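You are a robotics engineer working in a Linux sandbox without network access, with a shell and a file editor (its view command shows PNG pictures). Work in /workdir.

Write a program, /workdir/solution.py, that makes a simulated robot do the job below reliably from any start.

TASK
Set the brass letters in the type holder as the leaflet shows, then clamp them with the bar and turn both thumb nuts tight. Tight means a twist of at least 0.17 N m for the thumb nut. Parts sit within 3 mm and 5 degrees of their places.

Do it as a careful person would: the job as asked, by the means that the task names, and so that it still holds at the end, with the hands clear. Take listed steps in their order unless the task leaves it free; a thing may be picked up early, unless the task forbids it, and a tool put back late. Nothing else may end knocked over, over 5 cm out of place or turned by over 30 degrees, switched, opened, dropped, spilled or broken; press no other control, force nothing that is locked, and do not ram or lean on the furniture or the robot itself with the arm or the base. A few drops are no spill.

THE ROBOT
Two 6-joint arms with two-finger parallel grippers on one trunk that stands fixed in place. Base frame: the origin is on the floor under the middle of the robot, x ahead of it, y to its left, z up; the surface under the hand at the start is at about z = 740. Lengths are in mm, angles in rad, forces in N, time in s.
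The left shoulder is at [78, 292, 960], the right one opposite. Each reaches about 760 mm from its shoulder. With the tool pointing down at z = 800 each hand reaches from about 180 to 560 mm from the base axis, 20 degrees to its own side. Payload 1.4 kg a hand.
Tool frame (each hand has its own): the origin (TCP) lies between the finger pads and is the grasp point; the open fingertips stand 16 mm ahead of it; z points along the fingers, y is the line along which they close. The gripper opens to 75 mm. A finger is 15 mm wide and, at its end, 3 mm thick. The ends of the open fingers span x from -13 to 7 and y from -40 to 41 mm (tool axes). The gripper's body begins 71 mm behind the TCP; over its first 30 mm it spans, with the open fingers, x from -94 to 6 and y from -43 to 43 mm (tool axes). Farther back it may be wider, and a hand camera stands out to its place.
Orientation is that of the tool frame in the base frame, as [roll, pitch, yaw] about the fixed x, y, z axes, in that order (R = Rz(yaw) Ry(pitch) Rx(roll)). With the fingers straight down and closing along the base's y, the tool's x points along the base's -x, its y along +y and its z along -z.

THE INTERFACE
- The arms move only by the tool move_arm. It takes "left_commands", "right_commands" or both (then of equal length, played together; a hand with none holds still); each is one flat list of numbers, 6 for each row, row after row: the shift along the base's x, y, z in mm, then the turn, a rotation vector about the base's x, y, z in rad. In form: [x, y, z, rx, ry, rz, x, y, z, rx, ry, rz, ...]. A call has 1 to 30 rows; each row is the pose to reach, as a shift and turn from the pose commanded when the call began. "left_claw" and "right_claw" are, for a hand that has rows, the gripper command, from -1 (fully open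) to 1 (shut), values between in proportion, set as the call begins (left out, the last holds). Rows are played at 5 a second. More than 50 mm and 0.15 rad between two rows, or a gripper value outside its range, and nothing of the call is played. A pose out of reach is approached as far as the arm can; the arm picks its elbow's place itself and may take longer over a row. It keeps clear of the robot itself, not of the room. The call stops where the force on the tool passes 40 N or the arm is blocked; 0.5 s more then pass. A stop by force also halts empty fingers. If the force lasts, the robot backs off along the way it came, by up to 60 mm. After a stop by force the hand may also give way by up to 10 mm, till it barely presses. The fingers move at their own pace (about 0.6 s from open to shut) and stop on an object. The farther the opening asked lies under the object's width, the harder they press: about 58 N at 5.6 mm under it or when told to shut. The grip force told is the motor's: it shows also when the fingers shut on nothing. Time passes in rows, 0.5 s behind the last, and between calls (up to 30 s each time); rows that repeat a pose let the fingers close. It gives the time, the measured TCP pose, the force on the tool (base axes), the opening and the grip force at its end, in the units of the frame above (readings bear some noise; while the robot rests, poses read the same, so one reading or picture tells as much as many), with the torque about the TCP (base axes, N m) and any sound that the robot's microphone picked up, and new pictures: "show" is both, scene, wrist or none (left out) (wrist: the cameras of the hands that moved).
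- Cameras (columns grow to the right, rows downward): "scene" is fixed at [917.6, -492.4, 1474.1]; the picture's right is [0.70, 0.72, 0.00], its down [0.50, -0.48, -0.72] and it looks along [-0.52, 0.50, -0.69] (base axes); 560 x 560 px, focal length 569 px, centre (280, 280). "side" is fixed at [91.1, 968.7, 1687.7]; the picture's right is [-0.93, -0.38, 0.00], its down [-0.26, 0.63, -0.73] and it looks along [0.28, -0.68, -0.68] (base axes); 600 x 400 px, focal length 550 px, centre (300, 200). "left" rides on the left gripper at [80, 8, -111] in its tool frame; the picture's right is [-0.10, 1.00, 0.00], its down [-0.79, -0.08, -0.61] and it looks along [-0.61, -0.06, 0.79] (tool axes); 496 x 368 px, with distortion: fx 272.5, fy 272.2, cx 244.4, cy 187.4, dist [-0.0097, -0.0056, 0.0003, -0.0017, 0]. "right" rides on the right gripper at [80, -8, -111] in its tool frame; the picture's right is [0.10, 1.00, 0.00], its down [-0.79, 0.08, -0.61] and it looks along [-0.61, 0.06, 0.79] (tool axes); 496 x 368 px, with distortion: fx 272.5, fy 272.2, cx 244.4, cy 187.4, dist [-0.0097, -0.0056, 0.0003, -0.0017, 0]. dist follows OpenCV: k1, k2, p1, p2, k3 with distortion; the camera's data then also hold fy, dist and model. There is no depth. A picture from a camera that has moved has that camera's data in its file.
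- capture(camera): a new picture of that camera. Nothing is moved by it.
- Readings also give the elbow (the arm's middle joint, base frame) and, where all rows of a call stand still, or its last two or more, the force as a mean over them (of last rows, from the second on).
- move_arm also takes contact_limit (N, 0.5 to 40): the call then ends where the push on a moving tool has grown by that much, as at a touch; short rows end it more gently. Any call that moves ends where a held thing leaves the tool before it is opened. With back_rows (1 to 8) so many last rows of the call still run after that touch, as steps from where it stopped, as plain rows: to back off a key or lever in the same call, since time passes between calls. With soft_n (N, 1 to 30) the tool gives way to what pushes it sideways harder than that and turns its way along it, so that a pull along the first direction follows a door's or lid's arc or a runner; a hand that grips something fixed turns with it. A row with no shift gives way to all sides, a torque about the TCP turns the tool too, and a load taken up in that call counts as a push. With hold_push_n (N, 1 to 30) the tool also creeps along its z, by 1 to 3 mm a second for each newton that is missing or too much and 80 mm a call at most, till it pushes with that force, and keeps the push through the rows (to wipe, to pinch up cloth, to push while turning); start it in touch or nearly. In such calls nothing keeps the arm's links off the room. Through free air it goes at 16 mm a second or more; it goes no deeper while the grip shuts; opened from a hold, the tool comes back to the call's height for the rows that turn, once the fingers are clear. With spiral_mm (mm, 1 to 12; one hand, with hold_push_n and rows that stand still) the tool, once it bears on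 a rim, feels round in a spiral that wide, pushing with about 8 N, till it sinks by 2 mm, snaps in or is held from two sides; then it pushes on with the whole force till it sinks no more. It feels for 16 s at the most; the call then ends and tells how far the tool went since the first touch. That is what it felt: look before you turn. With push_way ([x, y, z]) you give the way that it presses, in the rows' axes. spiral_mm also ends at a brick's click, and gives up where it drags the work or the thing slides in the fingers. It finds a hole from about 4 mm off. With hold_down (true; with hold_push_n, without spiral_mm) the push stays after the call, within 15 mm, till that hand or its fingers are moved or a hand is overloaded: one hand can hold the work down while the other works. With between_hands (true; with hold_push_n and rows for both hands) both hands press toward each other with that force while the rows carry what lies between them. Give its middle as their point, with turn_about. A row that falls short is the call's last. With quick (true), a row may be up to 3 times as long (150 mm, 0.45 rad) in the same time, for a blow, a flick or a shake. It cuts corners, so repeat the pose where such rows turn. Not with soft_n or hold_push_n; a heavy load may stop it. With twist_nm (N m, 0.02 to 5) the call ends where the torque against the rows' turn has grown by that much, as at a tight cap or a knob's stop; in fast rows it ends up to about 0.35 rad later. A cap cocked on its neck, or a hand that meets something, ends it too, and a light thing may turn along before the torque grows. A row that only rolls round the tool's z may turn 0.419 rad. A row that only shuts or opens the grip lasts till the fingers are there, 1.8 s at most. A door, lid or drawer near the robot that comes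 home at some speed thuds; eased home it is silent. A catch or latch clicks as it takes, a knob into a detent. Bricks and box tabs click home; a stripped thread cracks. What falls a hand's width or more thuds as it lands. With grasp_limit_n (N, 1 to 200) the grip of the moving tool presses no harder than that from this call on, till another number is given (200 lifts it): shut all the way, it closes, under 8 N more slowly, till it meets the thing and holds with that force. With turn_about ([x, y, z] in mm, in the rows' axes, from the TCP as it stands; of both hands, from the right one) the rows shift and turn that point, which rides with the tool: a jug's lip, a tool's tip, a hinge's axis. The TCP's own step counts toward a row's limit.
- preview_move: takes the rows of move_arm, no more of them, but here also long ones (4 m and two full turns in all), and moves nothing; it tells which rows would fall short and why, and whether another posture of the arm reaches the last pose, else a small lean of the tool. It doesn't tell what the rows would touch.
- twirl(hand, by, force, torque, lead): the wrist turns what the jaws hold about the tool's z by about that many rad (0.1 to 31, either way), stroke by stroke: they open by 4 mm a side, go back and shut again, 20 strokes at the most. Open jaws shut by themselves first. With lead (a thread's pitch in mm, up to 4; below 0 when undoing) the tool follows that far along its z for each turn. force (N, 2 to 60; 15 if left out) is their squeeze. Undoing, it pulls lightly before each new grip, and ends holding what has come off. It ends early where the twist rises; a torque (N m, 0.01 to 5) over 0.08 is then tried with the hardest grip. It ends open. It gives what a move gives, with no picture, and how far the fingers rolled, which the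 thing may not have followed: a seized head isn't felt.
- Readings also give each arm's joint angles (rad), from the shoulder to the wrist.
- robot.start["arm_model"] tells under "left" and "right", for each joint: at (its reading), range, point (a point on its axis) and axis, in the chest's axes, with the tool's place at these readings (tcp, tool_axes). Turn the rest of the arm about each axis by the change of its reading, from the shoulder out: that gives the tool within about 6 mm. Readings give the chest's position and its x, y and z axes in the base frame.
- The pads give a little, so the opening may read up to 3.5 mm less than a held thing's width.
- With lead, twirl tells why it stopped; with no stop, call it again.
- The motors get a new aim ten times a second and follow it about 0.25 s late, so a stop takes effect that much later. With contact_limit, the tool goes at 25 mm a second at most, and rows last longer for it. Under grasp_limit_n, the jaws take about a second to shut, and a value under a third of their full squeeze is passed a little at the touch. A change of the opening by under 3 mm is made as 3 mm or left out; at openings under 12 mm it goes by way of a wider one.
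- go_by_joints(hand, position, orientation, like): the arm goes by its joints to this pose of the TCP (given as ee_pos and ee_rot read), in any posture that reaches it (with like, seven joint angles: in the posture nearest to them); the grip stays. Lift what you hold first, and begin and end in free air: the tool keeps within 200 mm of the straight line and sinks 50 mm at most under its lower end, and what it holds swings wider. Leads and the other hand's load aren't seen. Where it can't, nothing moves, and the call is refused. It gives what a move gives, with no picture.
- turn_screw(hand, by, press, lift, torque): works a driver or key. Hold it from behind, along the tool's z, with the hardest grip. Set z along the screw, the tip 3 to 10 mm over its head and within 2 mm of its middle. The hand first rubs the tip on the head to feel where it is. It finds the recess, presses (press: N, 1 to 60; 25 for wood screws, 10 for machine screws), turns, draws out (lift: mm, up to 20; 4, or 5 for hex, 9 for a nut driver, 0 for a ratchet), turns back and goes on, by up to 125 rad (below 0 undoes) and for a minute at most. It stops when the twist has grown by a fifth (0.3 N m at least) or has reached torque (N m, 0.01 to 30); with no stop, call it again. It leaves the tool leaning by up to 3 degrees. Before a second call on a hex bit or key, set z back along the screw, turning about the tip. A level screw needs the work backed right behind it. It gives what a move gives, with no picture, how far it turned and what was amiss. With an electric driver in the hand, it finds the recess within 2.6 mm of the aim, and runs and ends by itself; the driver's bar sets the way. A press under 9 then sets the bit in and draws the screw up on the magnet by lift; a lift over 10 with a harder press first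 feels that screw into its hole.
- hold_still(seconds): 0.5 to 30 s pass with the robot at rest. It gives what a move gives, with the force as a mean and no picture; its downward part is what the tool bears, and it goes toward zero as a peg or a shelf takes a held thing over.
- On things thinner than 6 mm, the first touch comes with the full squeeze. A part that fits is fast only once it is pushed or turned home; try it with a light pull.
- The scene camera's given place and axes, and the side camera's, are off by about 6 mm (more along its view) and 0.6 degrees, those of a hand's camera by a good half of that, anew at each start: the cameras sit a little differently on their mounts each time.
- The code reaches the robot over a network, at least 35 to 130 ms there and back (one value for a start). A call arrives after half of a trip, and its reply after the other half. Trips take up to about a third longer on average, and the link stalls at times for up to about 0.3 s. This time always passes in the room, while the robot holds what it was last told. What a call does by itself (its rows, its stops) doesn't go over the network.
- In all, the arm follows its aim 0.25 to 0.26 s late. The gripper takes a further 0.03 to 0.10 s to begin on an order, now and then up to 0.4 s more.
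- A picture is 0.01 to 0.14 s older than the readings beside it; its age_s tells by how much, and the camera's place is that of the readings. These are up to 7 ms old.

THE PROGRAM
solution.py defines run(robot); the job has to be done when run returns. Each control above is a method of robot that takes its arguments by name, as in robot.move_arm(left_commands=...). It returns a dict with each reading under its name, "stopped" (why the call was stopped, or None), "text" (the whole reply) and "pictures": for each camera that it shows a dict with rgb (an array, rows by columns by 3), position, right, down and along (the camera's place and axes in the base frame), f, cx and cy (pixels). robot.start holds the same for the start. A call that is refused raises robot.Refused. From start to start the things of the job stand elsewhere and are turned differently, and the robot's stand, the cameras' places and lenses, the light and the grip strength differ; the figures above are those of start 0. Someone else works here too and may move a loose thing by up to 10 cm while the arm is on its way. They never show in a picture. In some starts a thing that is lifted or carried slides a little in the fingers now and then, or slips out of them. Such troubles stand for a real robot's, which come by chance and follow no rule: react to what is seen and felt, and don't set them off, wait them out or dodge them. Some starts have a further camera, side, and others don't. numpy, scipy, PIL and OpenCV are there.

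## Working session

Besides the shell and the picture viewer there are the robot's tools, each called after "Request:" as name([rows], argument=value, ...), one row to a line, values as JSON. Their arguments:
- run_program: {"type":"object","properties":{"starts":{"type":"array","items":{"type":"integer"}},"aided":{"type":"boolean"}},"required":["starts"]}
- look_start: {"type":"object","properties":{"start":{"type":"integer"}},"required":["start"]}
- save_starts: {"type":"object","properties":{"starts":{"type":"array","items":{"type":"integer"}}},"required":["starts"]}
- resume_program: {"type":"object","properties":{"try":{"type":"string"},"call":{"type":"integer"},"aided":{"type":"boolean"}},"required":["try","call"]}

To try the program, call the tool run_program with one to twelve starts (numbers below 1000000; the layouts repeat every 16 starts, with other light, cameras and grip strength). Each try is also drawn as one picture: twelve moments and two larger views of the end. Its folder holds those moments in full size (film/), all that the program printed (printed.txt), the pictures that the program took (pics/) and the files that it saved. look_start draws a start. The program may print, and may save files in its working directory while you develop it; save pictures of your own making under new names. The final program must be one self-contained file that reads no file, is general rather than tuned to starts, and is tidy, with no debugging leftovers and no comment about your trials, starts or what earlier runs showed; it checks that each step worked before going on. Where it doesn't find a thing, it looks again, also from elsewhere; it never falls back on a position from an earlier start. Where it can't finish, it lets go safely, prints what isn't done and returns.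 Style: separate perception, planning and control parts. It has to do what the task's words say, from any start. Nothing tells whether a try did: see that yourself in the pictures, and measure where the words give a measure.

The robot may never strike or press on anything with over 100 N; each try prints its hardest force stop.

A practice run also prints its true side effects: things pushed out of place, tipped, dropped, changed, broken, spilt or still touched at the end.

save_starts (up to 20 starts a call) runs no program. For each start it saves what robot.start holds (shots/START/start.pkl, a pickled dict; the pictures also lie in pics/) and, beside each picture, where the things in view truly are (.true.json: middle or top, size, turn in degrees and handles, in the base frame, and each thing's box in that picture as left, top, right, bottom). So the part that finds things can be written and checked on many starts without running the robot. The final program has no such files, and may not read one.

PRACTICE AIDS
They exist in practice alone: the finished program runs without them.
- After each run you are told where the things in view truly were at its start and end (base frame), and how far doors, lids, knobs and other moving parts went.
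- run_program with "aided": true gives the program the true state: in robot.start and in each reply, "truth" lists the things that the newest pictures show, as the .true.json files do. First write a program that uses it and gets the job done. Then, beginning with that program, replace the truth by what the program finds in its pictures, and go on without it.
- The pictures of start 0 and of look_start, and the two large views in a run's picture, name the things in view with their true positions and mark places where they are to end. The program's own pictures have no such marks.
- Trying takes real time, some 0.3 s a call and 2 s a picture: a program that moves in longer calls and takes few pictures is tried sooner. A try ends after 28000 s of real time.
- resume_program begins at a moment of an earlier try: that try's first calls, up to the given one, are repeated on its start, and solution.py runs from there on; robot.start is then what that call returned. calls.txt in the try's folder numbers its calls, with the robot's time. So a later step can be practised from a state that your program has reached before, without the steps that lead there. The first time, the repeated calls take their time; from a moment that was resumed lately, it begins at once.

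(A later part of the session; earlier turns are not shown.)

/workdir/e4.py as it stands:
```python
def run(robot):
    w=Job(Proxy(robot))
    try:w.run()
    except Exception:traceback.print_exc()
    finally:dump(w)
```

View /tmp/a.png

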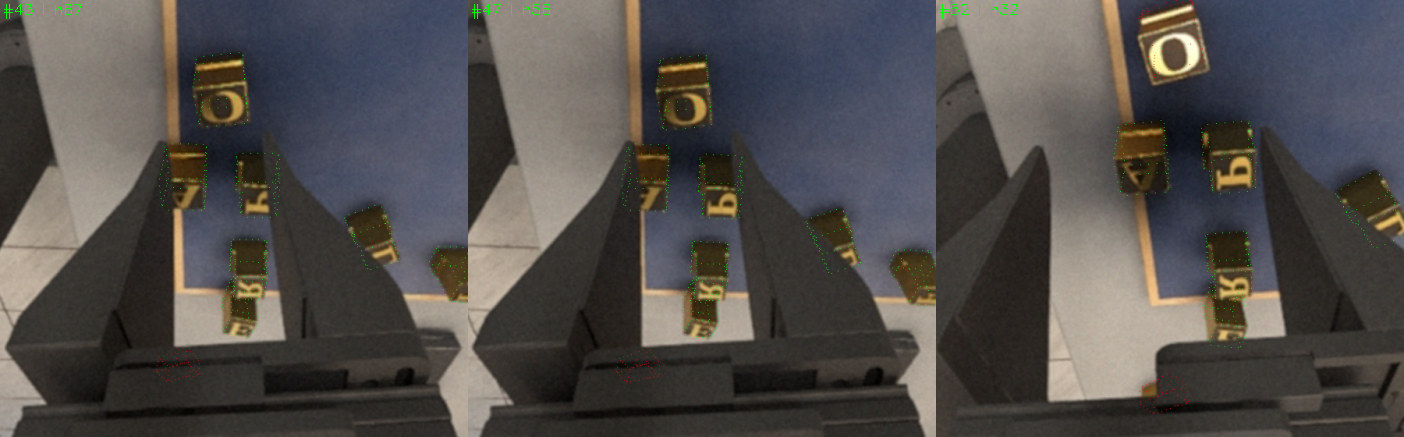

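```bash
cd /workdir && ls && wc -l src/*.py dev/*.py e4.py
```

```text
__pycache__
b1.py
b2.py
b3.py
build.sh
colours.pkl
dev
e1.py
e2.py
e3.py
e4.py
f1.py
f10.py
f11.py
f2.py
f3.py
f4.py
f5.py
f6.py
f7.py
f8.py
f9.py
fit1.pkl
fit1.py
fit2.py
fit3.pkl
fit3.py
fit4.py
g1.pkl
g1.py
g2.pkl
g2.py
g3.pkl
g3.py
g4.py
g5.py
g6.py
g7.py
g8.py
g9.py
l1.pkl
l2.pkl
lg.sh
mkds.py
mont.py
o1.txt
o2.txt
p1.py
p2.py
p3.py
pics
runs
shots
solution.py
src
start0
t1.py
t10.py
t11.py
t12.py
t13.py
t14.py
t2.py
t3.py
t4.py
t5.py
t6.py
t7.py
t8.py
t9.py
truth.py
v1.py
v2.py
v3.py
v4.py
vw.py
   157 src/10_base.py
    99 src/20_kit.py
   113 src/25_shape.py
   369 src/30_view.py
   201 src/35_fit.py
   335 src/45_world.py
    83 src/50_space.py
    49 src/55_route.py
   187 src/60_grasp.py
   172 src/70_hand.py
   168 src/80_skills.py
   118 src/85_work.py
   151 src/90_job.py
    69 dev/base.py
     9 dev/ed.py
    35 dev/geo.py
    52 dev/lib.py
    95 dev/rec.py
     5 e4.py
  2467 total
```

```bash
cd /workdir && cat src/10_base.py src/20_kit.py | cut -c1-220 | head -330
```

```text
"""Sets the brass letters in the type holder, lays the clamp bar and tightens both thumb nuts.

Parts: geometry and knowledge of the kit, perception, planning, control, and the job itself.
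Lengths are in mm, angles in rad, forces in N. Poses are 4 x 4 matrices in the base frame.
"""
from collections import Counter
from copy import copy
from dataclasses import dataclass, field
from functools import lru_cache

import cv2
import numpy as np
from scipy.ndimage import map_coordinates
from scipy.spatial.transform import Rotation

# ======================================================================================
# Geometry
# ======================================================================================

DEG = np.pi / 180
X, Y, Z = np.eye(3)


def pose(at=(0, 0, 0), turn=(0, 0, 0)):
    """Pose (or a stack of poses) from a position and a rotation vector."""
    at, turn = np.broadcast_arrays(np.asarray(at, float), np.asarray(turn, float))
    out = np.zeros(at.shape[:-1] + (4, 4))
    out[..., :3, :3] = Rotation.from_rotvec(turn.reshape(-1, 3).copy()).as_matrix().reshape(at.shape + (3,))
    out[..., :3, 3] = at
    out[..., 3, 3] = 1
    return out


def spin(axis, angle):
    return pose(turn=np.multiply.outer(angle, axis))


def inv(a):
    return np.linalg.inv(a)


def carry(a, points):
    """Points of a frame, given in the frame in which its pose is given."""
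    points = np.asarray(points, float)
    moved = points @ np.swapaxes(a[..., :3, :3], -1, -2)
    return moved + (a[..., None, :3, 3] if points.ndim > 1 else a[..., :3, 3])


def nudge(a, step):
    """Shift a pose by step[:3] and turn it about its own origin by step[3:] (outer axes)."""
    step = np.asarray(step, float)
    out = pose(turn=step[..., 3:]) @ a
    out[..., :3, 3] = a[..., :3, 3] + step[..., :3]
    return out


def shifted(a, shift):
    return pose(shift) @ a


def gap(a, b):
    """The step that nudges pose b onto pose a."""
    turn = a[..., :3, :3] @ np.swapaxes(b[..., :3, :3], -1, -2)
    vector = Rotation.from_matrix(turn.reshape(-1, 3, 3)).as_rotvec().reshape(turn.shape[:-1])
    return np.concatenate([a[..., :3, 3] - b[..., :3, 3], vector], -1)


def norm(v):
    return np.linalg.norm(v, axis=-1)


def unit(v):
    return v / (norm(v)[..., None] + 1e-12)


def heading(v):
    return np.arctan2(v[..., 1], v[..., 0])


def grid(*axes):
    return np.stack(np.meshgrid(*axes, indexing="ij"), -1).reshape(-1, len(axes)).astype(float)


def lever(offset):
    """Matrices that give the motion of points at these offsets for a step of their body."""
    offset = np.asarray(offset, float)
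    turned = np.swapaxes(np.cross(np.eye(3), offset[..., None, :]), -1, -2)
    return np.concatenate([np.broadcast_to(np.eye(3), turned.shape), turned], -1)


def pointing_down(at, yaw=0.0, pitch=0.0):
    """A tool pose: fingers down, turned by yaw, then leaning away from the camera by pitch."""
    return pose(at) @ spin(Z, yaw) @ spin(Y, np.pi - np.asarray(pitch))


class Chain:
    """Kinematics of one arm: a turning base, three links in a plane and a two-axis wrist."""

    LINKS = np.array([[20.0, 0, 0], [0, 0, 264], [-60, 0, 245], [0, 0, 74]])
    TOOL = np.array([44.1, 0, 166.3])
    MASSES = np.array([0.7, 1.2, 0.95, 0.85, 0.4])  # kg at shoulder, elbow, wrist, its centre, tool

    def __init__(self, start, side):
        model = start["arm_model"][side]
        chest = np.array(start["chest position"], float)
        self.base = chest + [*model["point"][0][:2], model["point"][1][2]]
        self.limits = np.array(model["range"], float)[[0, 1, 3, 4, 5, 6]]
        self.limits[0] = -2.2, 2.2
        self.limits[4] -= np.pi / 2

    def frames(self, q):
        """Tool pose, and a point on the axis and the axis of each joint."""
        q = np.asarray(q, float)
        frame = pose(self.base) @ spin(Z, q[..., 0])
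        points, axes = [frame[..., :3, 3]], [frame[..., :3, 2]]
        for joint, (link, axis) in enumerate(zip([*self.LINKS, 0 * Z], [Y, Y, Y, X, Z]), 1):
            frame = frame @ pose(link, np.multiply.outer(q[..., joint], axis))
            points.append(frame[..., :3, 3])
            axes.append(frame[..., :3, :3] @ axis)
        return frame @ pose(self.TOOL), np.stack(points, -2), np.stack(axes, -2)

    def tool(self, q):
        return self.frames(q)[0]

    def mechanics(self, q):
        """Tool pose, Jacobian, and the torques (N m) that the arm's weight puts on its joints."""
        tool, points, axes = self.frames(q)
        reach = tool[..., None, :3, 3] - points
        jacobian = np.swapaxes(np.concatenate([np.cross(axes, reach), axes], -1), -1, -2)
        spots = np.concatenate([points[..., 1:5, :], carry(tool, [[-35, 0, -85]])], -2)
        arms = np.cross(axes[..., None, :], spots[..., None, :, :] - points[..., None, :])[..., 2]
        borne = np.arange(5) >= np.array([0, 0, 1, 2, 3, 4])[:, None]
        return tool, jacobian, -0.00981 * (arms * borne) @ self.MASSES

    def joints(self, tool):
        """Joint angles for tool poses; NaN where the arm is too short."""
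        wrist = carry(tool, -self.TOOL) - self.base
        q1 = heading(wrist)
        rest = (spin(Z, -q1) @ tool)[..., :3, :3]
        pitch = np.arctan2(rest[..., 0, 2], rest[..., 2, 2]) % (2 * np.pi)
        q5 = -np.arcsin(np.clip(rest[..., 1, 2], -1, 1))
        q6 = np.arctan2(rest[..., 1, 0], rest[..., 1, 1])
        links = self.LINKS[:, 2] + 1j * self.LINKS[:, 0]
        span = wrist[..., 2] + 1j * norm(wrist[..., :2]) - links[0] - links[3] * np.exp(1j * pitch)
        upper, fore = abs(links[1]), abs(links[2])
        cosine = (abs(span) ** 2 - upper ** 2 - fore ** 2) / (2 * upper * fore)
        bend = np.arccos(np.where(abs(cosine) < 1, cosine, np.nan))
        q2 = np.angle(span) - np.angle(upper + fore * np.exp(1j * bend))
        q3 = bend - np.angle(links[2])
        return np.stack([q1, q2, q3, pitch - q2 - q3, q5, q6], -1)

    def slack(self, q):
        """How far the joints are from their stops and the elbow from being stretched."""
        room = np.minimum(q - self.limits[:, 0], self.limits[:, 1] - q).min(-1)
        return np.nan_to_num(room, nan=-1.0)


# ======================================================================================
# What is known of the hand, the kit and the leaflet
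# ======================================================================================

SIDES = ("left", "right")
OPEN = 75.0
TIP = 16.0  # the fingertips stand this far ahead of the TCP
FLARE = ((-62, -50, -36, -22, -10, 0, 8, 16), (-92, -68, -50, -36, -25, -16, -10, -6.5))  # far edge: z, x
TABLE, FELT = 740.0, 748.0

# The holder's frame lies under its middle; x points from the red stripe to the far slot.
HOLDER_HALF = (43.0, 135.0)
FLOOR, RAIL, SPINE, STUD_TOP = 8.0, 16.0, 17.0, 37.0
SLOT_INNER, SLOT_OUTER = 8.5, 32.3
STRIPE = (-40.7, -34.5, 125.5)
STUD_Y = 112.5
FELT_HALF, TRAY_HALF = (139.0, 104.0), (145.0, 110.0)

# The leaflet: each word runs from -y to +y in its slot, glyph tops toward +x.
ROWS = (("ORRAVEL", 1, 70.2), ("ATELIER", -1, 63.8))  # word, side of the spine, half length
SPARES = "FP"

# Kinds of edges: the change of colour on going outward across them.
DARK, LIGHT, BLUE, RED, BRASS, STEEL = range(6)
EDGE_COLOURS = np.array([[1 / 3, 1 / 3, 1 / 3], [-1 / 3, -1 / 3, -1 / 3], [0.5, 0, -0.5], [-0.5, 0.5, 0]], np.float32)


@dataclass
class Outline:
    """Points on the edges of a body, each with the edge's direction, outward side and kind."""

    points: np.ndarray
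    along: np.ndarray
    outward: np.ndarray
    kind: np.ndarray

    @staticmethod
    def of(edges, spacing):
        rows = []
        for a, b, outward, kind in edges:
            a, b = np.array(a, float), np.array(b, float)
            count = max(1, int(norm(b - a) / spacing))
            for t in (np.arange(count) + 0.75) / (count + 0.5):
                rows.append([*(a + t * (b - a)), *unit(b - a), *outward, kind])
        rows = np.array(rows).reshape(-1, 10)
        return Outline(rows[:, :3], rows[:, 3:6], rows[:, 6:9], rows[:, 9].astype(int))

    def at(self, place):
        turn = place[:3, :3].T
        return Outline(carry(place, self.points), self.along @ turn, self.outward @ turn, self.kind)

    def __getitem__(self, keep):
        return Outline(self.points[keep], self.along[keep], self.outward[keep], self.kind[keep])


def rectangle(x0, x1, half_y, z, kind):
    return [((x0, -half_y, z), (x0, half_y, z), -X, kind), ((x1, -half_y, z), (x1, half_y, z), X, kind),
            ((x0, -half_y, z), (x1, -half_y, z), -Y, kind), ((x0, half_y, z), (x1, half_y, z), Y, kind)]


def holder_outline():
    edges = rectangle(*STRIPE, RAIL, RED)
    x, y = HOLDER_HALF
    for _, s, half in ROWS:
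        inner, outer = s * SLOT_INNER, s * SLOT_OUTER
        edges.append(((s * x, -y, RAIL), (s * x, y, RAIL), s * X, DARK))
        edges.append(((outer, -half, RAIL), (outer, half, RAIL), -s * X, LIGHT))
        edges.append(((inner, -half, SPINE), (inner, half, SPINE), s * X, LIGHT))
        for end in (1, -1):
            edges.append(((inner, end * y, RAIL), (s * x, end * y, RAIL), end * Y, DARK))
            edges.append(((inner, end * half, RAIL), (outer, end * half, RAIL), -end * Y, LIGHT))
    return Outline.of(edges, 4.0)


TRAY_OUTLINE = Outline.of(rectangle(-FELT_HALF[0], *FELT_HALF, FELT - TABLE, BLUE), 6.0)
FIXTURE_OUTLINES = (holder_outline(), TRAY_OUTLINE, TRAY_OUTLINE)  # holder, left tray, right tray


def finger_outline(opening):
    """The edges of both fingertips that the hand's own camera sees against the background."""
    edges, y = [], opening / 2
    for s in (1, -1):
        edges += [((7, s * (y + 2.55), 14.5), (7, s * (y + 5.17), 0), s * Y, DARK),
                  ((5, s * (y + 0.23), 15.5), (-7, s * (y + 0.4), 15.5), -s * Y, DARK),
                  ((5.8, s * (y + 0.5), TIP), (5.8, s * (y + 1.3), TIP), X, DARK),
                  ((5.8, s * (y + 0.9), TIP), (5.8, s * (y + 1.7), TIP), X, DARK)]
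    return Outline.of(edges, 1.0)


def hand_solids(opening):
    """Convex pieces that cover what the hand hides from its camera (tool frame)."""
    solids = [grid([-96, 8], [-45, 45], [-69, -101])]
    for s in (1, -1):
        y = opening / 2
        for levels in (((16, -7, 3), (-6, -22, 8)), ((-6, -22, 8), (-45, -58, 20)), ((-45, -58, 20), (-76, -96, 32))):
            solids.append(np.vstack([grid([7, x], [s * y, s * (y + thick)], [z]) for z, x, thick in levels]))
    return solids
```

```bash
cd /workdir && cat src/25_shape.py src/30_view.py | cut -c1-240
```

```text
# A block's frame lies under the middle of its foot; x points to the glyph's top, z to its face.
WIDTHS = dict(A=21.0, E=18.0, F=17.0, I=13.0, L=17.0, O=21.0, P=19.0, R=20.0, T=19.0, V=22.0)
FOOT_DEPTH, FOOT_HEIGHT, BODY_DEPTH, BODY_HEIGHT, TYPE_HEIGHT = 22.0, 9.0, 18.0, 29.5, 31.0
NUT_RADIUS, NUT_HEIGHT, NUT_BORE = 12.0, 10.0, 2.8
WEIGHTS = dict(nut=0.4, bar=3.3)
BAR_HALF, BAR_HEIGHT, BAR_BORE = (10.5, 130.0), 8.0, 3.8

# The glyphs as they stand on the blocks, mirrored: strokes (left, right, bottom, top, slant) ...
STROKES = dict(
    A=[(-7.8, -3.7, -7, 7, 6), (6.1, 7.7, -7, 7, -6), (-8.5, -1.5, -7, -5.8, 0), (3.6, 8.4, -7, -5.8, 0),
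       (-2.5, 4.5, -2.4, -1.1, 0)],
    E=[(1.5, 5.4, -7, 7, 0), (-5.8, 7.1, 5.6, 7, 0), (-6.5, 7.1, -7, -5.6, 0), (-3, 1.6, -0.6, 0.8, 0),
       (-3.8, -2.5, -2.1, 2.2, 0), (-5.9, -4.5, 3.3, 7, 0), (-6.6, -4.8, -7, -3, -0.7)],
    F=[(0.7, 4.5, -7, 7, 0), (-6.2, 6.2, 5.6, 7, 0), (-1.6, 6.2, -7, -5.7, 0), (-3.2, 1.4, -1.1, 0.3, 0),
       (-4.3, -2.8, -2.7, 1.9, 0), (-6.2, -4.7, 3.3, 7, 0)],
    I=[(-2.3, 2.3, -7, 7, 0), (-4.7, 4.7, 5.8, 7, 0), (-4.7, 4.7, -7, -5.8, 0)],
    L=[(1.4, 5, -7, 7, 0), (-0.6, 6.6, 5.8, 7, 0), (-6, 6.6, -7, -5.6, 0), (-5.7, -4.1, -7, -2.9, -0.9)],
    O=[],
    P=[(1.3, 5.6, -7, 7, 0), (-0.6, 7.4, 5.7, 7, 0), (-1.3, 7.4, -7, -5.7, 0), (-0.6, 2.9, -1.4, 0, 0)],
    R=[(2.6, 6.4, -7, 7, 0), (0, 8, 5.6, 7, 0), (0.9, 8, -7, -5.8, 0), (-7.3, -3.2, -7, -0.7, 4.7),
       (-8, -4, -7, -5.8, 0), (0, 3, -1.2, 0.2, 0)],
    T=[(-2, 2, -7, 7, 0), (-7.8, 7.8, 5.6, 7, 0), (-4.4, 4.4, -7, -5.8, 0), (-7.8, -6.2, 3, 7, 0), (6.2, 7.8, 3, 7, 0)],
    V=[(-0.9, 1.1, -7, 7, -7), (-1.5, 2.9, -3.8, 7, 5.4), (-0.9, 1.3, -7, -3.8, 1.6), (-8.9, -3.9, 5.8, 7, 0),
       (1.9, 8.9, 5.8, 7, 0)])
# ... and bowls (middle, outer radii, inner radii, right end).
BOWLS = dict(O=((0, 0), (8.9, 7), (4.6, 5.8), 9), P=((-0.6, 2.8), (6.9, 4.2), (2.3, 2.9), 0),
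             R=((0.3, 2.8), (5.9, 4.2), (2, 2.7), 0.6))


GRAIN, SHEET = 0.25, 56  # faces are drawn with cells this size, this many to each side
CELL = 3 * GRAIN  # and are compared with pictures on a grid this fine


@lru_cache(maxsize=None)
def ink(kind):
    """The bright parts of a face, drawn over its x and y."""
    fine = (np.arange(5 * (2 * SHEET + 1)) - 5 * SHEET - 2) * GRAIN / 5
    v, u = np.meshgrid(fine, -fine, indexing="ij")
    bright = np.hypot(u, v) > NUT_BORE if kind == "nut" else np.zeros(u.shape, bool)
    for left, right, bottom, top, slant in STROKES.get(kind, ()):
        across = u - slant * (v - bottom) / (top - bottom)
        bright |= (across > left) & (across < right) & (v > bottom) & (v < top)
    if kind in BOWLS:
        middle, outer, inner, end = BOWLS[kind]
        offset = np.dstack([u, v]) - middle
        bright |= (norm(offset / outer) < 1) & (norm(offset / inner) > 1) & (u < end)
    return cv2.resize(bright.astype(np.float32), (2 * SHEET + 1,) * 2, interpolation=cv2.INTER_AREA)


class Shape:
    """A prism: a counter-clockwise profile in a frame's x-y plane, drawn out along its z."""

    def __init__(self, profile, frame, low, high, boxes, convex=False):
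        self.boxes = [(np.array(a, float), np.array(b, float)) for a, b in boxes]
        ring = np.c_[profile, np.zeros(len(profile))]
        ahead, before = np.roll(ring, -1, 0), np.roll(ring, 1, 0)
        rows = []
        for point, following, previous in zip(ring, ahead, before):
            normal, last = np.cross(unit(following - point), Z), np.cross(unit(point - previous), Z)
            edges = [(point + z * Z, following + z * Z, normal, s * Z) for z, s in ((low, -1), (high, 1))]
            if np.cross(last, normal)[2] > 0:
                edges.append((point + low * Z, point + high * Z, last, normal))
            for a, b, first, second in edges:
                count = max(1, int(norm(b - a) / 2))
                rows += [[a + t * (b - a), unit(b - a), first, second] for t in (np.arange(count) + 0.7) / (count + 0.4)]
        self.points, self.along, self.first, self.second = np.moveaxis(np.array(rows) @ frame[:3, :3].T, 1, 0)
        self.corners = carry(frame, np.vstack([ring + low * Z, ring + high * Z]))
        self.pieces = [self.corners] if convex else [grid(*zip(a, b)) for a, b in self.boxes]
        self.middle = (self.corners.min(0) + self.corners.max(0)) / 2


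def block_shape(width):
    foot, body, y = FOOT_DEPTH / 2, BODY_DEPTH / 2, width / 2
    half = [(foot, 0), (foot, FOOT_HEIGHT), (body, FOOT_HEIGHT), (body, BODY_HEIGHT)]
    boxes = [((-foot, -y, 0), (foot, y, FOOT_HEIGHT)), ((-body, -y, 0), (body, y, BODY_HEIGHT))]
    return Shape(half + [(-x, z) for x, z in half[::-1]], spin(X, np.pi / 2), -y, y, boxes)


def round_shape(radius, height):
    angles = np.arange(20) * np.pi / 10
    spans = [(radius * np.cos(a), radius * np.sin(a)) for a in np.array([22, 45, 68]) * DEG]
    boxes = [((-x, -y, 0), (x, y, height)) for x, y in np.multiply(spans, 1.07)]
    return Shape(radius * np.c_[np.cos(angles), np.sin(angles)], np.eye(4), 0, height, boxes, convex=True)


SHAPES = {letter: block_shape(width) for letter, width in WIDTHS.items()}
SHAPES["nut"] = round_shape(NUT_RADIUS, NUT_HEIGHT)
SHAPES["lump"] = round_shape(19.0, 26.0)  # brass that is not yet known for what it is
SHAPES["bar"] = Shape(np.multiply([(1, -1), (1, 1), (-1, 1), (-1, -1)], BAR_HALF), np.eye(4), 0, BAR_HEIGHT,
                      [((-BAR_HALF[0], -BAR_HALF[1], 0), (*BAR_HALF, BAR_HEIGHT))])


def bar_outline():
    """The edges of the bar's top and of its holes."""
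    edges = rectangle(-BAR_HALF[0], *BAR_HALF, BAR_HEIGHT, STEEL)
    ring = carry(spin(Z, np.arange(11) * np.pi / 5), BAR_BORE * X)
    for centre in ((0, -STUD_Y, BAR_HEIGHT), (0, STUD_Y, BAR_HEIGHT)):
        edges += [(a + centre, b + centre, -unit(a + b), LIGHT) for a, b in zip(ring, ring[1:])]
    return Outline.of(edges, 3.0)


BAR_OUTLINE = bar_outline()
LEAN = np.pi / 2 + np.arctan((FOOT_DEPTH - BODY_DEPTH) / 2 / (BODY_HEIGHT - FOOT_HEIGHT))
RESTS = pose(turn=[0 * X, np.pi / 2 * X, -np.pi / 2 * X, LEAN * Y, -LEAN * Y, np.pi * X])  # upright, lying, on its face


def resting(kind, turn, at, ground):
    """The pose of a part that is turned like this, has its middle over a point and touches the ground."""
    low = carry(turn, SHAPES[kind].corners)[..., 2].min(-1)
    shift = np.asarray(at, float) * (1, 1, 0) - carry(turn, SHAPES[kind].middle) * (1, 1, 0)
    return shifted(turn, shift + np.multiply.outer(ground - low, Z))


# ======================================================================================
# Perception: pictures, edges, and where the hands and the fixtures truly are
# ======================================================================================


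def camera_pose(picture):
    axes = np.array([picture["right"], picture["down"], picture["along"]]).T
    return pose(picture["position"], Rotation.from_matrix(axes).as_rotvec())


def is_blue(rgb):
    return rgb[..., 2] > 1.05 * rgb[..., 0] + 7


def is_red(rgb):
    return rgb[..., 0] - rgb[..., 1] > 3 * abs(rgb[..., 1] - rgb[..., 2]) + 0.15 * rgb[..., 0] + 8


def brassiness(rgb):
    """About 1 on brass, 0 on grey, felt and wood."""
    red, green, blue = np.moveaxis(rgb, -1, 0)
    yellow = (green - blue - 0.85 * np.maximum(red - green, 0)) / (np.minimum(green, 170) + 22)
    return np.clip((yellow - 0.045) / 0.1, 0, 1) * (red > 0.9 * green)


class View:
    """One picture of a hand's camera. `camera` and `tool` are set by the calibration."""

    def __init__(self, picture, side, opening):
        self.side, self.opening = side, opening
        self.focal = np.array([picture["f"], picture.get("fy", picture["f"])])
        self.centre = np.array([picture["cx"], picture["cy"]]) - 0.5
        self.dist = picture.get("dist", np.zeros(5))
        rgb = cv2.GaussianBlur(np.asarray(picture["rgb"], np.float32), (0, 0), 0.6)
        some = rgb[::4, ::4].reshape(-1, 3) + 1
        grey = some[(some.min(1) > 60) & (some.max(1) < np.minimum(1.35 * some.min(1), 250))]
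        cast = np.median(grey / grey.mean(1, keepdims=True), 0) if len(grey) > 200 else np.ones(3)
        self.rgb = (rgb / cast).astype(np.float32)
        self.shine = self.rgb[..., 0] + self.rgb[..., 1] - 0.6 * self.rgb[..., 2]
        self.size = np.array(rgb.shape[1::-1])
        glare = np.minimum(rgb[..., 0], rgb[..., 1]) > 246
        self.rgb[glare, 2] = np.minimum(self.rgb[glare, 2], 0.8 * self.rgb[glare, 1])
        self.rgb[glare, 0] = self.rgb[glare, 1]
        self.brass = brassiness(self.rgb)
        self.camera = self.tool = np.eye(4)
        self.hidden = np.zeros(rgb.shape[:2], np.uint8)

    @property
    def eye(self):
        return self.camera[:3, 3]

    def _distort(self, flat):
        x, y = flat[..., 0], flat[..., 1]
        k1, k2, p1, p2 = self.dist[:4]
        r = x * x + y * y
        radial = 1 + k1 * r + k2 * r * r
        return np.stack([x * radial + 2 * p1 * x * y + p2 * (r + 2 * x * x),
                         y * radial + 2 * p2 * x * y + p1 * (r + 2 * y * y)], -1)

    def project(self, points):
        local = (points - self.eye) @ self.camera[:3, :3]
        flat = np.clip(local[..., :2] / np.maximum(local[..., 2:], 1e-3), -2, 2)
        return self._distort(flat) * self.focal + self.centre

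    def slope(self, points):
        """How the pixels of points move with the points."""
        local = (points - self.eye) @ self.camera[:3, :3]
        depth = np.maximum(local[..., 2:], 1.0)
        axes = self.camera[:3, :3].T
        return (axes[:2] - (local[..., :2] / depth)[..., None] * axes[2]) * (self.focal / depth)[..., None]

    def on_level(self, pixels, z):
        """Where the rays through pixels meet a level plane."""
        seen = flat = (np.asarray(pixels, float) - self.centre) / self.focal
        for _ in range(2):
            flat = flat + seen - self._distort(flat)
        rays = np.concatenate([flat, np.ones_like(flat[..., :1])], -1) @ self.camera[:3, :3].T
        return self.eye + rays * ((z - self.eye[2]) / np.minimum(rays[..., 2], -1e-3))[..., None]

    def sample(self, image, pixels):
        where = pixels.reshape(-1, 2).astype(np.float32)
        count = len(where)
        where = np.resize(where, (count // 512 + 1, 512, 2))
        values = cv2.remap(image, where, None, cv2.INTER_LINEAR, borderMode=cv2.BORDER_REPLICATE)
        return values.reshape(-1, *image.shape[2:])[:count].reshape(pixels.shape[:-1] + image.shape[2:])

    def shows(self, pixels, hidden=None):
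        """Whether pixels lie in the picture and are not hidden."""
        inside = ((pixels > 2) & (pixels < self.size - 3)).all(-1)
        spot = np.clip(np.round(pixels).astype(int), 0, self.size - 1)
        return inside & ((self.hidden if hidden is None else hidden)[spot[..., 1], spot[..., 0]] == 0)

    def paint(self, solids, grow=0):
        """The pixels covered by convex solids, each given by its corners."""
        mask = np.zeros_like(self.hidden)
        for corners in solids:
            if ((corners - self.eye) @ self.camera[:3, 2]).min() > 5:
                cv2.fillConvexPoly(mask, cv2.convexHull((self.project(corners) * 8).astype(np.int32)), 1, shift=3)
        return cv2.dilate(mask, np.ones((2 * grow + 1,) * 2, np.uint8)) if grow else mask

    def trace(self, outline, reach, hidden=None):
        """Search across each point of an outline for its edge: which were found, where, and the normals."""
        pixels, slope = self.project(outline.points), self.slope(outline.points)
        along = (slope @ outline.along[..., None])[..., 0]
        normal = unit(along[:, ::-1] * (1, -1))
        normal *= np.sign(np.einsum("ni,nij,nj->n", normal, slope, outline.outward))[:, None]
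        steps = np.arange(-np.ceil(reach) - 2, np.ceil(reach) + 2.1, 0.5)
        spots = pixels[:, None] + steps[:, None] * normal[:, None]
        colours, kind = self.sample(self.rgb, spots), outline.kind[:, None]
        change = (colours[:, 2:] - colours[:, :-2])[:, 3:-3]
        rise = np.where(kind < BRASS, np.einsum("nsc,nc->ns", change, EDGE_COLOURS[outline.kind % BRASS]), norm(change))
        inner, outer = colours[:, :-8], colours[:, 8:]
        fits = np.select([kind == BLUE, kind == RED, kind == BRASS],
                         [is_blue(inner) & ~is_blue(outer), is_red(colours[:, 1:-7]),
                          brassiness(inner) > brassiness(outer) + 0.3], True)
        fits = fits[:, 1:-1] & (rise[:, 1:-1] >= np.maximum(np.maximum(rise[:, 2:], rise[:, :-2]), 3))
        rows = np.arange(len(rise))
        best = np.argmax(rise[:, 1:-1] * fits * (1 - 0.3 * (steps[5:-5] / reach) ** 2), 1)
        before, peak, after = (rise[rows, best + k] for k in range(3))
        offset = steps[5:-5][best] + 0.25 * (before - after) / np.minimum(before - 2 * peak + after, -1e-6)
        good = fits[rows, best]
        found = pixels + (good * offset)[:, None] * normal
        return good & self.shows(pixels, hidden) & self.shows(found, hidden), found, normal

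    def misfit(self, points, found, normal):
        """Distances (pixels) of points from their edges, and how these change with the points."""
        return ((self.project(points) - found) * normal).sum(-1), (normal[:, None] @ self.slope(points))[:, 0]


def trust(residual, scale):
    """Weights that shut out what fits badly."""
    return 1 / (1 + (residual / scale) ** 2) ** 2


def find_patch(views, is_colour, half, z, cell, near=None, yaws=range(-24, 25, 2)):
    """Best place for a coloured rectangle on a level plane: x, y, yaw, and the share of it seen."""
    xs, ys = np.arange(60, 860, cell), np.arange(-800, 800, cell)
    points = grid(xs, ys, [z]).reshape(len(xs), len(ys), 3)
    votes, count = np.zeros((2, len(xs), len(ys)), np.float32)
    for view in views:
        pixels = view.project(points)
        seen = view.shows(pixels)
        votes += seen * (1.4 * is_colour(view.sample(view.rgb, pixels)) - 0.4)
        count += seen
    votes /= np.maximum(count, 1)
    if near is not None:
        votes[~near(points)] = 0
    span = np.arange(-(int(norm(half) / cell) + 6), int(norm(half) / cell) + 7) * cell
    best = (0, 0, 0, -1)
    for yaw in np.multiply(yaws, DEG):
        local = abs(grid(span, span, [0]) @ spin(Z, yaw)[:3, :3])[:, :2].reshape(len(span), len(span), 2)
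        inside, band = (local < half).all(-1), (local < np.add(half, 4 * cell)).all(-1)
        kernel = (inside / inside.sum() - 0.5 * (band & ~inside) / max(inside.sum(), (band & ~inside).sum()))
        score = cv2.filter2D(votes, -1, kernel.astype(np.float32), borderType=cv2.BORDER_CONSTANT)
        i, j = np.unravel_index(np.argmax(score), score.shape)
        best = max(best, (xs[i], ys[j], yaw, score[i, j]), key=lambda entry: entry[3])
    return np.array(best[:3]), best[3]


def find_stripe(view):
    """The pixels of both ends of the holder's red stripe, and whether all of it shows; None if it is not there."""
    place, share = find_patch([view], is_red, np.array([3.1, STRIPE[2]]), TABLE + RAIL, 2.0)
    if share < 0.4:
        return None
    frame = pose((*place[:2], TABLE + RAIL), place[2] * Z)
    pixels = np.argwhere(is_red(view.rgb) & (view.hidden == 0))[:, ::-1]
    local = carry(inv(frame), view.on_level(pixels, TABLE + RAIL))
    local = local[(abs(local[:, 0]) < 9) & (abs(local[:, 1]) < STRIPE[2] + 60)]
    line, (low, high) = np.polyfit(local[:, 1], local[:, 0], 1), np.percentile(local[:, 1], [0.3, 99.7])
    along = lambda ys: view.project(carry(frame, np.c_[np.polyval(line, ys), ys, 0 * ys]))
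    whole = view.shows(along(np.linspace(low - 8, high + 8, 60))).all() and 0.8 < (high - low) / STRIPE[2] / 2 < 1.2
    return along(np.array([low, high])), whole


class Calibration:
    """Least-squares estimate of the arms' errors, the cameras' mounts and the fixtures' places.

    Each arm has joint offsets, joint flex under load, backlash, a step of its base and a step of
    its camera. Each fixture (holder, left tray, right tray) has x, y and yaw.
    """

    SPREAD = np.r_[np.full(6, 2.5 * DEG), np.array([0.01, 0.1, 0.2, 0.5, 0.5, 0.5]) * DEG, np.full(6, 0.04 * DEG),
                   10, 10, 10, DEG, DEG, DEG, 4, 4, 4, np.full(3, 0.4 * DEG)]
    USUAL = np.r_[np.zeros(6), 0, 0.03, 0.02, 0.3, 0.3, 0, -0.13, -0.04, 0, -0.03, -0.07, -0.04, np.zeros(12)] * DEG
    PART = {"left": slice(0, 30), "right": slice(30, 60)}
    EDGE_NOISE = 0.8  # pixels; neighbouring edge points err together, so more than one point's noise

    def __init__(self, chains, mounts):
        self.chains, self.mounts = chains, mounts
        self.expected = np.r_[self.USUAL, self.USUAL, np.zeros(9)]
        self.x = self.expected.copy()
        self.prior = np.diag(np.r_[self.SPREAD, self.SPREAD, np.tile([60, 60, 0.2], 3)] ** -2.0)
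        self.cov = inv(self.prior)
        self.known, self.fingers_seen = [False] * 3, set()
        self.records = {side: [] for side in SIDES}

    def fixture(self, index, x=None):
        px, py, yaw = (self.x[60:] if x is None else x)[3 * index:3 * index + 3]
        return pose((px, py, TABLE), yaw * Z)

    def add_fixture(self, index, place):
        self.x[60 + 3 * index:63 + 3 * index] = self.expected[60 + 3 * index:63 + 3 * index] = place
        self.known[index] = True

    def anchor(self):
        """From now on the holder stays where it is thought to be, and all else is told relative to it."""
        self.prior[60:63, 60:63] += np.diag([1e4, 1e4, 1e8])
        self.expected[60:63] = self.x[60:63]
        self.solve()

    def mount(self, side):
        return nudge(self.mounts[side], self.x[self.PART[side]][24:])

    def _stand(self, side):
        base = pose(self.chains[side].base)
        return nudge(base, self.x[self.PART[side]][18:24]) @ inv(base)

    def _error(self, side, q, lash):
        x, torque = self.x[self.PART[side]], self.chains[side].mechanics(q)[2]
        return x[:6] + x[6:12] * torque + x[12:18] * lash, torque

    def tool(self, side, q, lash=0.0):
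        """The true tool pose at these joint readings."""
        return self._stand(side) @ self.chains[side].tool(q + self._error(side, q, lash)[0])

    def joints(self, side, tool):
        """The joint readings at which the tool truly has this pose (NaN if out of reach)."""
        q = self.chains[side].joints(inv(self._stand(side)) @ tool)
        rough = np.nan_to_num(q) - self.x[self.PART[side]][:6]
        return q - self._error(side, rough, 0.0)[0]

    def _predict(self, side, q, lash):
        """Camera poses, their derivatives by the arm's unknowns, and the scatter of single poses."""
        error, torque = self._error(side, q, lash)
        tool, jacobian, _ = self.chains[side].mechanics(q + error)
        tool = self._stand(side) @ tool
        camera = tool @ self.mount(side)

        def relay(origin):
            turning = np.broadcast_to(np.eye(6)[3:], q.shape[:-1] + (3, 6))
            return np.concatenate([lever(camera[..., :3, 3] - origin), turning], -2)

        joints = relay(tool[..., :3, 3]) @ jacobian
        mount = np.zeros_like(joints)
        mount[..., :3, :3] = mount[..., 3:, 3:] = tool[..., :3, :3]
        basis = np.concatenate([joints, joints * torque[..., None, :], joints * lash[..., None, :],
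                                relay(self.chains[side].base), mount], -1)
        scatter = joints @ np.swapaxes(joints, -1, -2) * (0.08 * DEG) ** 2
        return camera, basis, scatter + np.diag(np.repeat([0.3, 0.04 * DEG], 3) ** 2)

    def _place(self, view, camera):
        view.camera, view.tool = camera, camera @ inv(self.mount(view.side))

    def foresee(self, view, q, lash):
        """Give a view the camera pose that the readings alone suggest."""
        self._place(view, self._predict(view.side, q, lash)[0])
        solids = [carry(view.tool, solid) for solid in hand_solids(view.opening)]
        view.hidden = view.paint(solids, 2 if view.side in self.fingers_seen else 12)

    def locate(self, view, q, lash, covers=(), hint=None):
        """Fit a view to the fixtures' edges and learn from it. Gives the number of edge points that fit.

        covers are solids that may hide edges; hint pairs points of the holder with their rough pixels.
        """
        self.foresee(view, q, lash)
        start, basis, scatter = self._predict(view.side, q, lash)
        link = np.zeros((15, 69))
        link[:6, self.PART[view.side]], link[6:, 60:] = basis, np.eye(9)
        cov = link @ self.cov @ link.T
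        cov[:6, :6] += scatter
        prior, z = inv(cov), np.zeros(15)
        hidden = view.hidden | view.paint(covers, 3) | cv2.dilate((view.brass > 0.9).astype(np.uint8), None)

        def equations(index, local, found, normal):
            place = self.fixture(index, self.x[60:] + z[6:])
            points = carry(place, local)
            residual, slope = view.misfit(points, found, normal)
            rows = np.zeros((len(points), 15))
            rows[:, :6] = -np.einsum("ni,nij->nj", slope, lever(points - view.eye))
            moves = lever(points - place[:3, 3])[..., [0, 1, 5]]
            rows[:, 6 + 3 * index:9 + 3 * index] = np.einsum("ni,nij->nj", slope, moves)
            return residual, rows

        def improve(matches, scale, noise):
            for _ in range(3):
                residual, rows = map(np.concatenate, zip(*(equations(*match) for match in matches)))
                weight = trust(residual, scale) / noise ** 2
                info, pull = rows.T @ (rows * weight[:, None]), rows.T @ (weight * residual)
                step = -np.linalg.solve(info + prior, pull + prior @ z)
                z[:] += step
                self._place(view, nudge(start, z[:6]))
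            return residual, info, pull + info @ step

        if hint is not None:
            improve([(0, *hint, np.tile(axis, (len(hint[0]), 1))) for axis in np.eye(2)], 500.0, 3.0)
        reaches = (12, 7, 4, 2.5) if hint is not None or len(self.records[view.side]) < 12 else (6, 3, 2)
        for reach in reaches:
            matches, expected = [], 0
            for index in np.flatnonzero(self.known):
                local = FIXTURE_OUTLINES[index]
                outline = local.at(self.fixture(index, self.x[60:] + z[6:]))
                sight = unit(view.eye - outline.points)
                facing = (sight * outline.outward).sum(1)
                clear = np.select([outline.kind == DARK, outline.kind == LIGHT], [facing < -0.03, facing > 0.2], True)
                keep = clear & (sight[:, 2] > 0.3) & ((outline.kind >= BLUE) | (reach < 7))
                good, found, normal = view.trace(outline[keep], reach, hidden)
                matches.append((index, local.points[keep][good], found[good], normal[good]))
                expected += view.shows(view.project(outline.points[keep]), hidden).sum()
            if sum(len(match[1]) for match in matches) < 15:
                self._place(view, start)
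                return 0
            residual, info, pull = improve(matches, max(0.7, reach / 2.5), max(self.EDGE_NOISE, reach / 3))
        fitting = int((abs(residual) < 1).sum())
        if fitting < 0.58 * expected or z @ prior @ z > 150:
            self._place(view, start)
            return 0
        values, vectors = np.linalg.eigh(info)
        strong = values > 1e-4
        root = (vectors * np.sqrt(values * strong)).T
        target = -(vectors.T @ pull) * strong / np.sqrt(np.maximum(values, 1e-4))
        soften = inv(np.linalg.cholesky(np.eye(15) + root[:, :6] @ scatter @ root[:, :6].T))
        self.records[view.side].append((q, lash, view.camera, self.x[60:] + z[6:], soften @ root, soften @ target))
        self.solve()
        self._place(view, view.camera)
        return fitting

    def fit_fingers(self, view):
        """Learn from the fingertips in a view how the camera sits on the hand."""
        local, part = finger_outline(view.opening), self.PART[view.side]
        index = np.arange(part.start + 24, part.stop)
        prior, step, nothing = inv(self.cov[np.ix_(index, index)]), np.zeros(6), 0 * view.hidden
        for reach in (14, 8, 4, 2, 2):
            view.camera = nudge(self.mounts[view.side], self.x[index] + step)
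            good, found, normal = view.trace(local, reach, nothing)
            residual, slope = view.misfit(local.points[good], found[good], normal[good])
            rows = -np.einsum("ni,nij->nj", slope, lever(local.points[good] - view.eye))
            weight = trust(residual, reach) / self.EDGE_NOISE ** 2
            info = rows.T @ (rows * weight[:, None])
            step = step - np.linalg.solve(info + prior, rows.T @ (weight * residual) + prior @ step)
        if (abs(residual) < 1).sum() < 0.7 * len(local.points):
            return False
        total = self.prior @ self.expected
        total[index] += (info + prior) @ step + info @ self.x[index]
        self.prior[np.ix_(index, index)] += info
        self.expected = np.linalg.solve(self.prior, total)
        self.fingers_seen.add(view.side)
        self.solve()
        return True

    def solve(self):
        for _ in range(2):
            info, pull = self.prior.copy(), self.prior @ (self.x - self.expected)
            for side, records in self.records.items():
                if not records:
                    continue
                q, lash, camera, fixtures, root, target = map(np.array, zip(*records))
                predicted, basis, _ = self._predict(side, q, lash)
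                away = np.concatenate([gap(predicted, camera), self.x[60:] - fixtures], 1)
                residual = (root @ away[..., None])[..., 0] - target
                rows = np.zeros((len(q), 15, 69))
                rows[..., self.PART[side]], rows[..., 60:] = root[..., :6] @ basis, root[..., 6:]
                weight = np.ones(len(q)) if len(q) < 4 else 1 / (1 + (residual ** 2).sum(1) / 30)
                rows, residual = rows * weight[:, None, None] ** 0.5, residual * weight[:, None] ** 0.5
                rows = rows.reshape(-1, 69)
                info, pull = info + rows.T @ rows, pull + rows.T @ residual.ravel()
            self.cov = inv(info)
            self.x = self.x - self.cov @ pull
```

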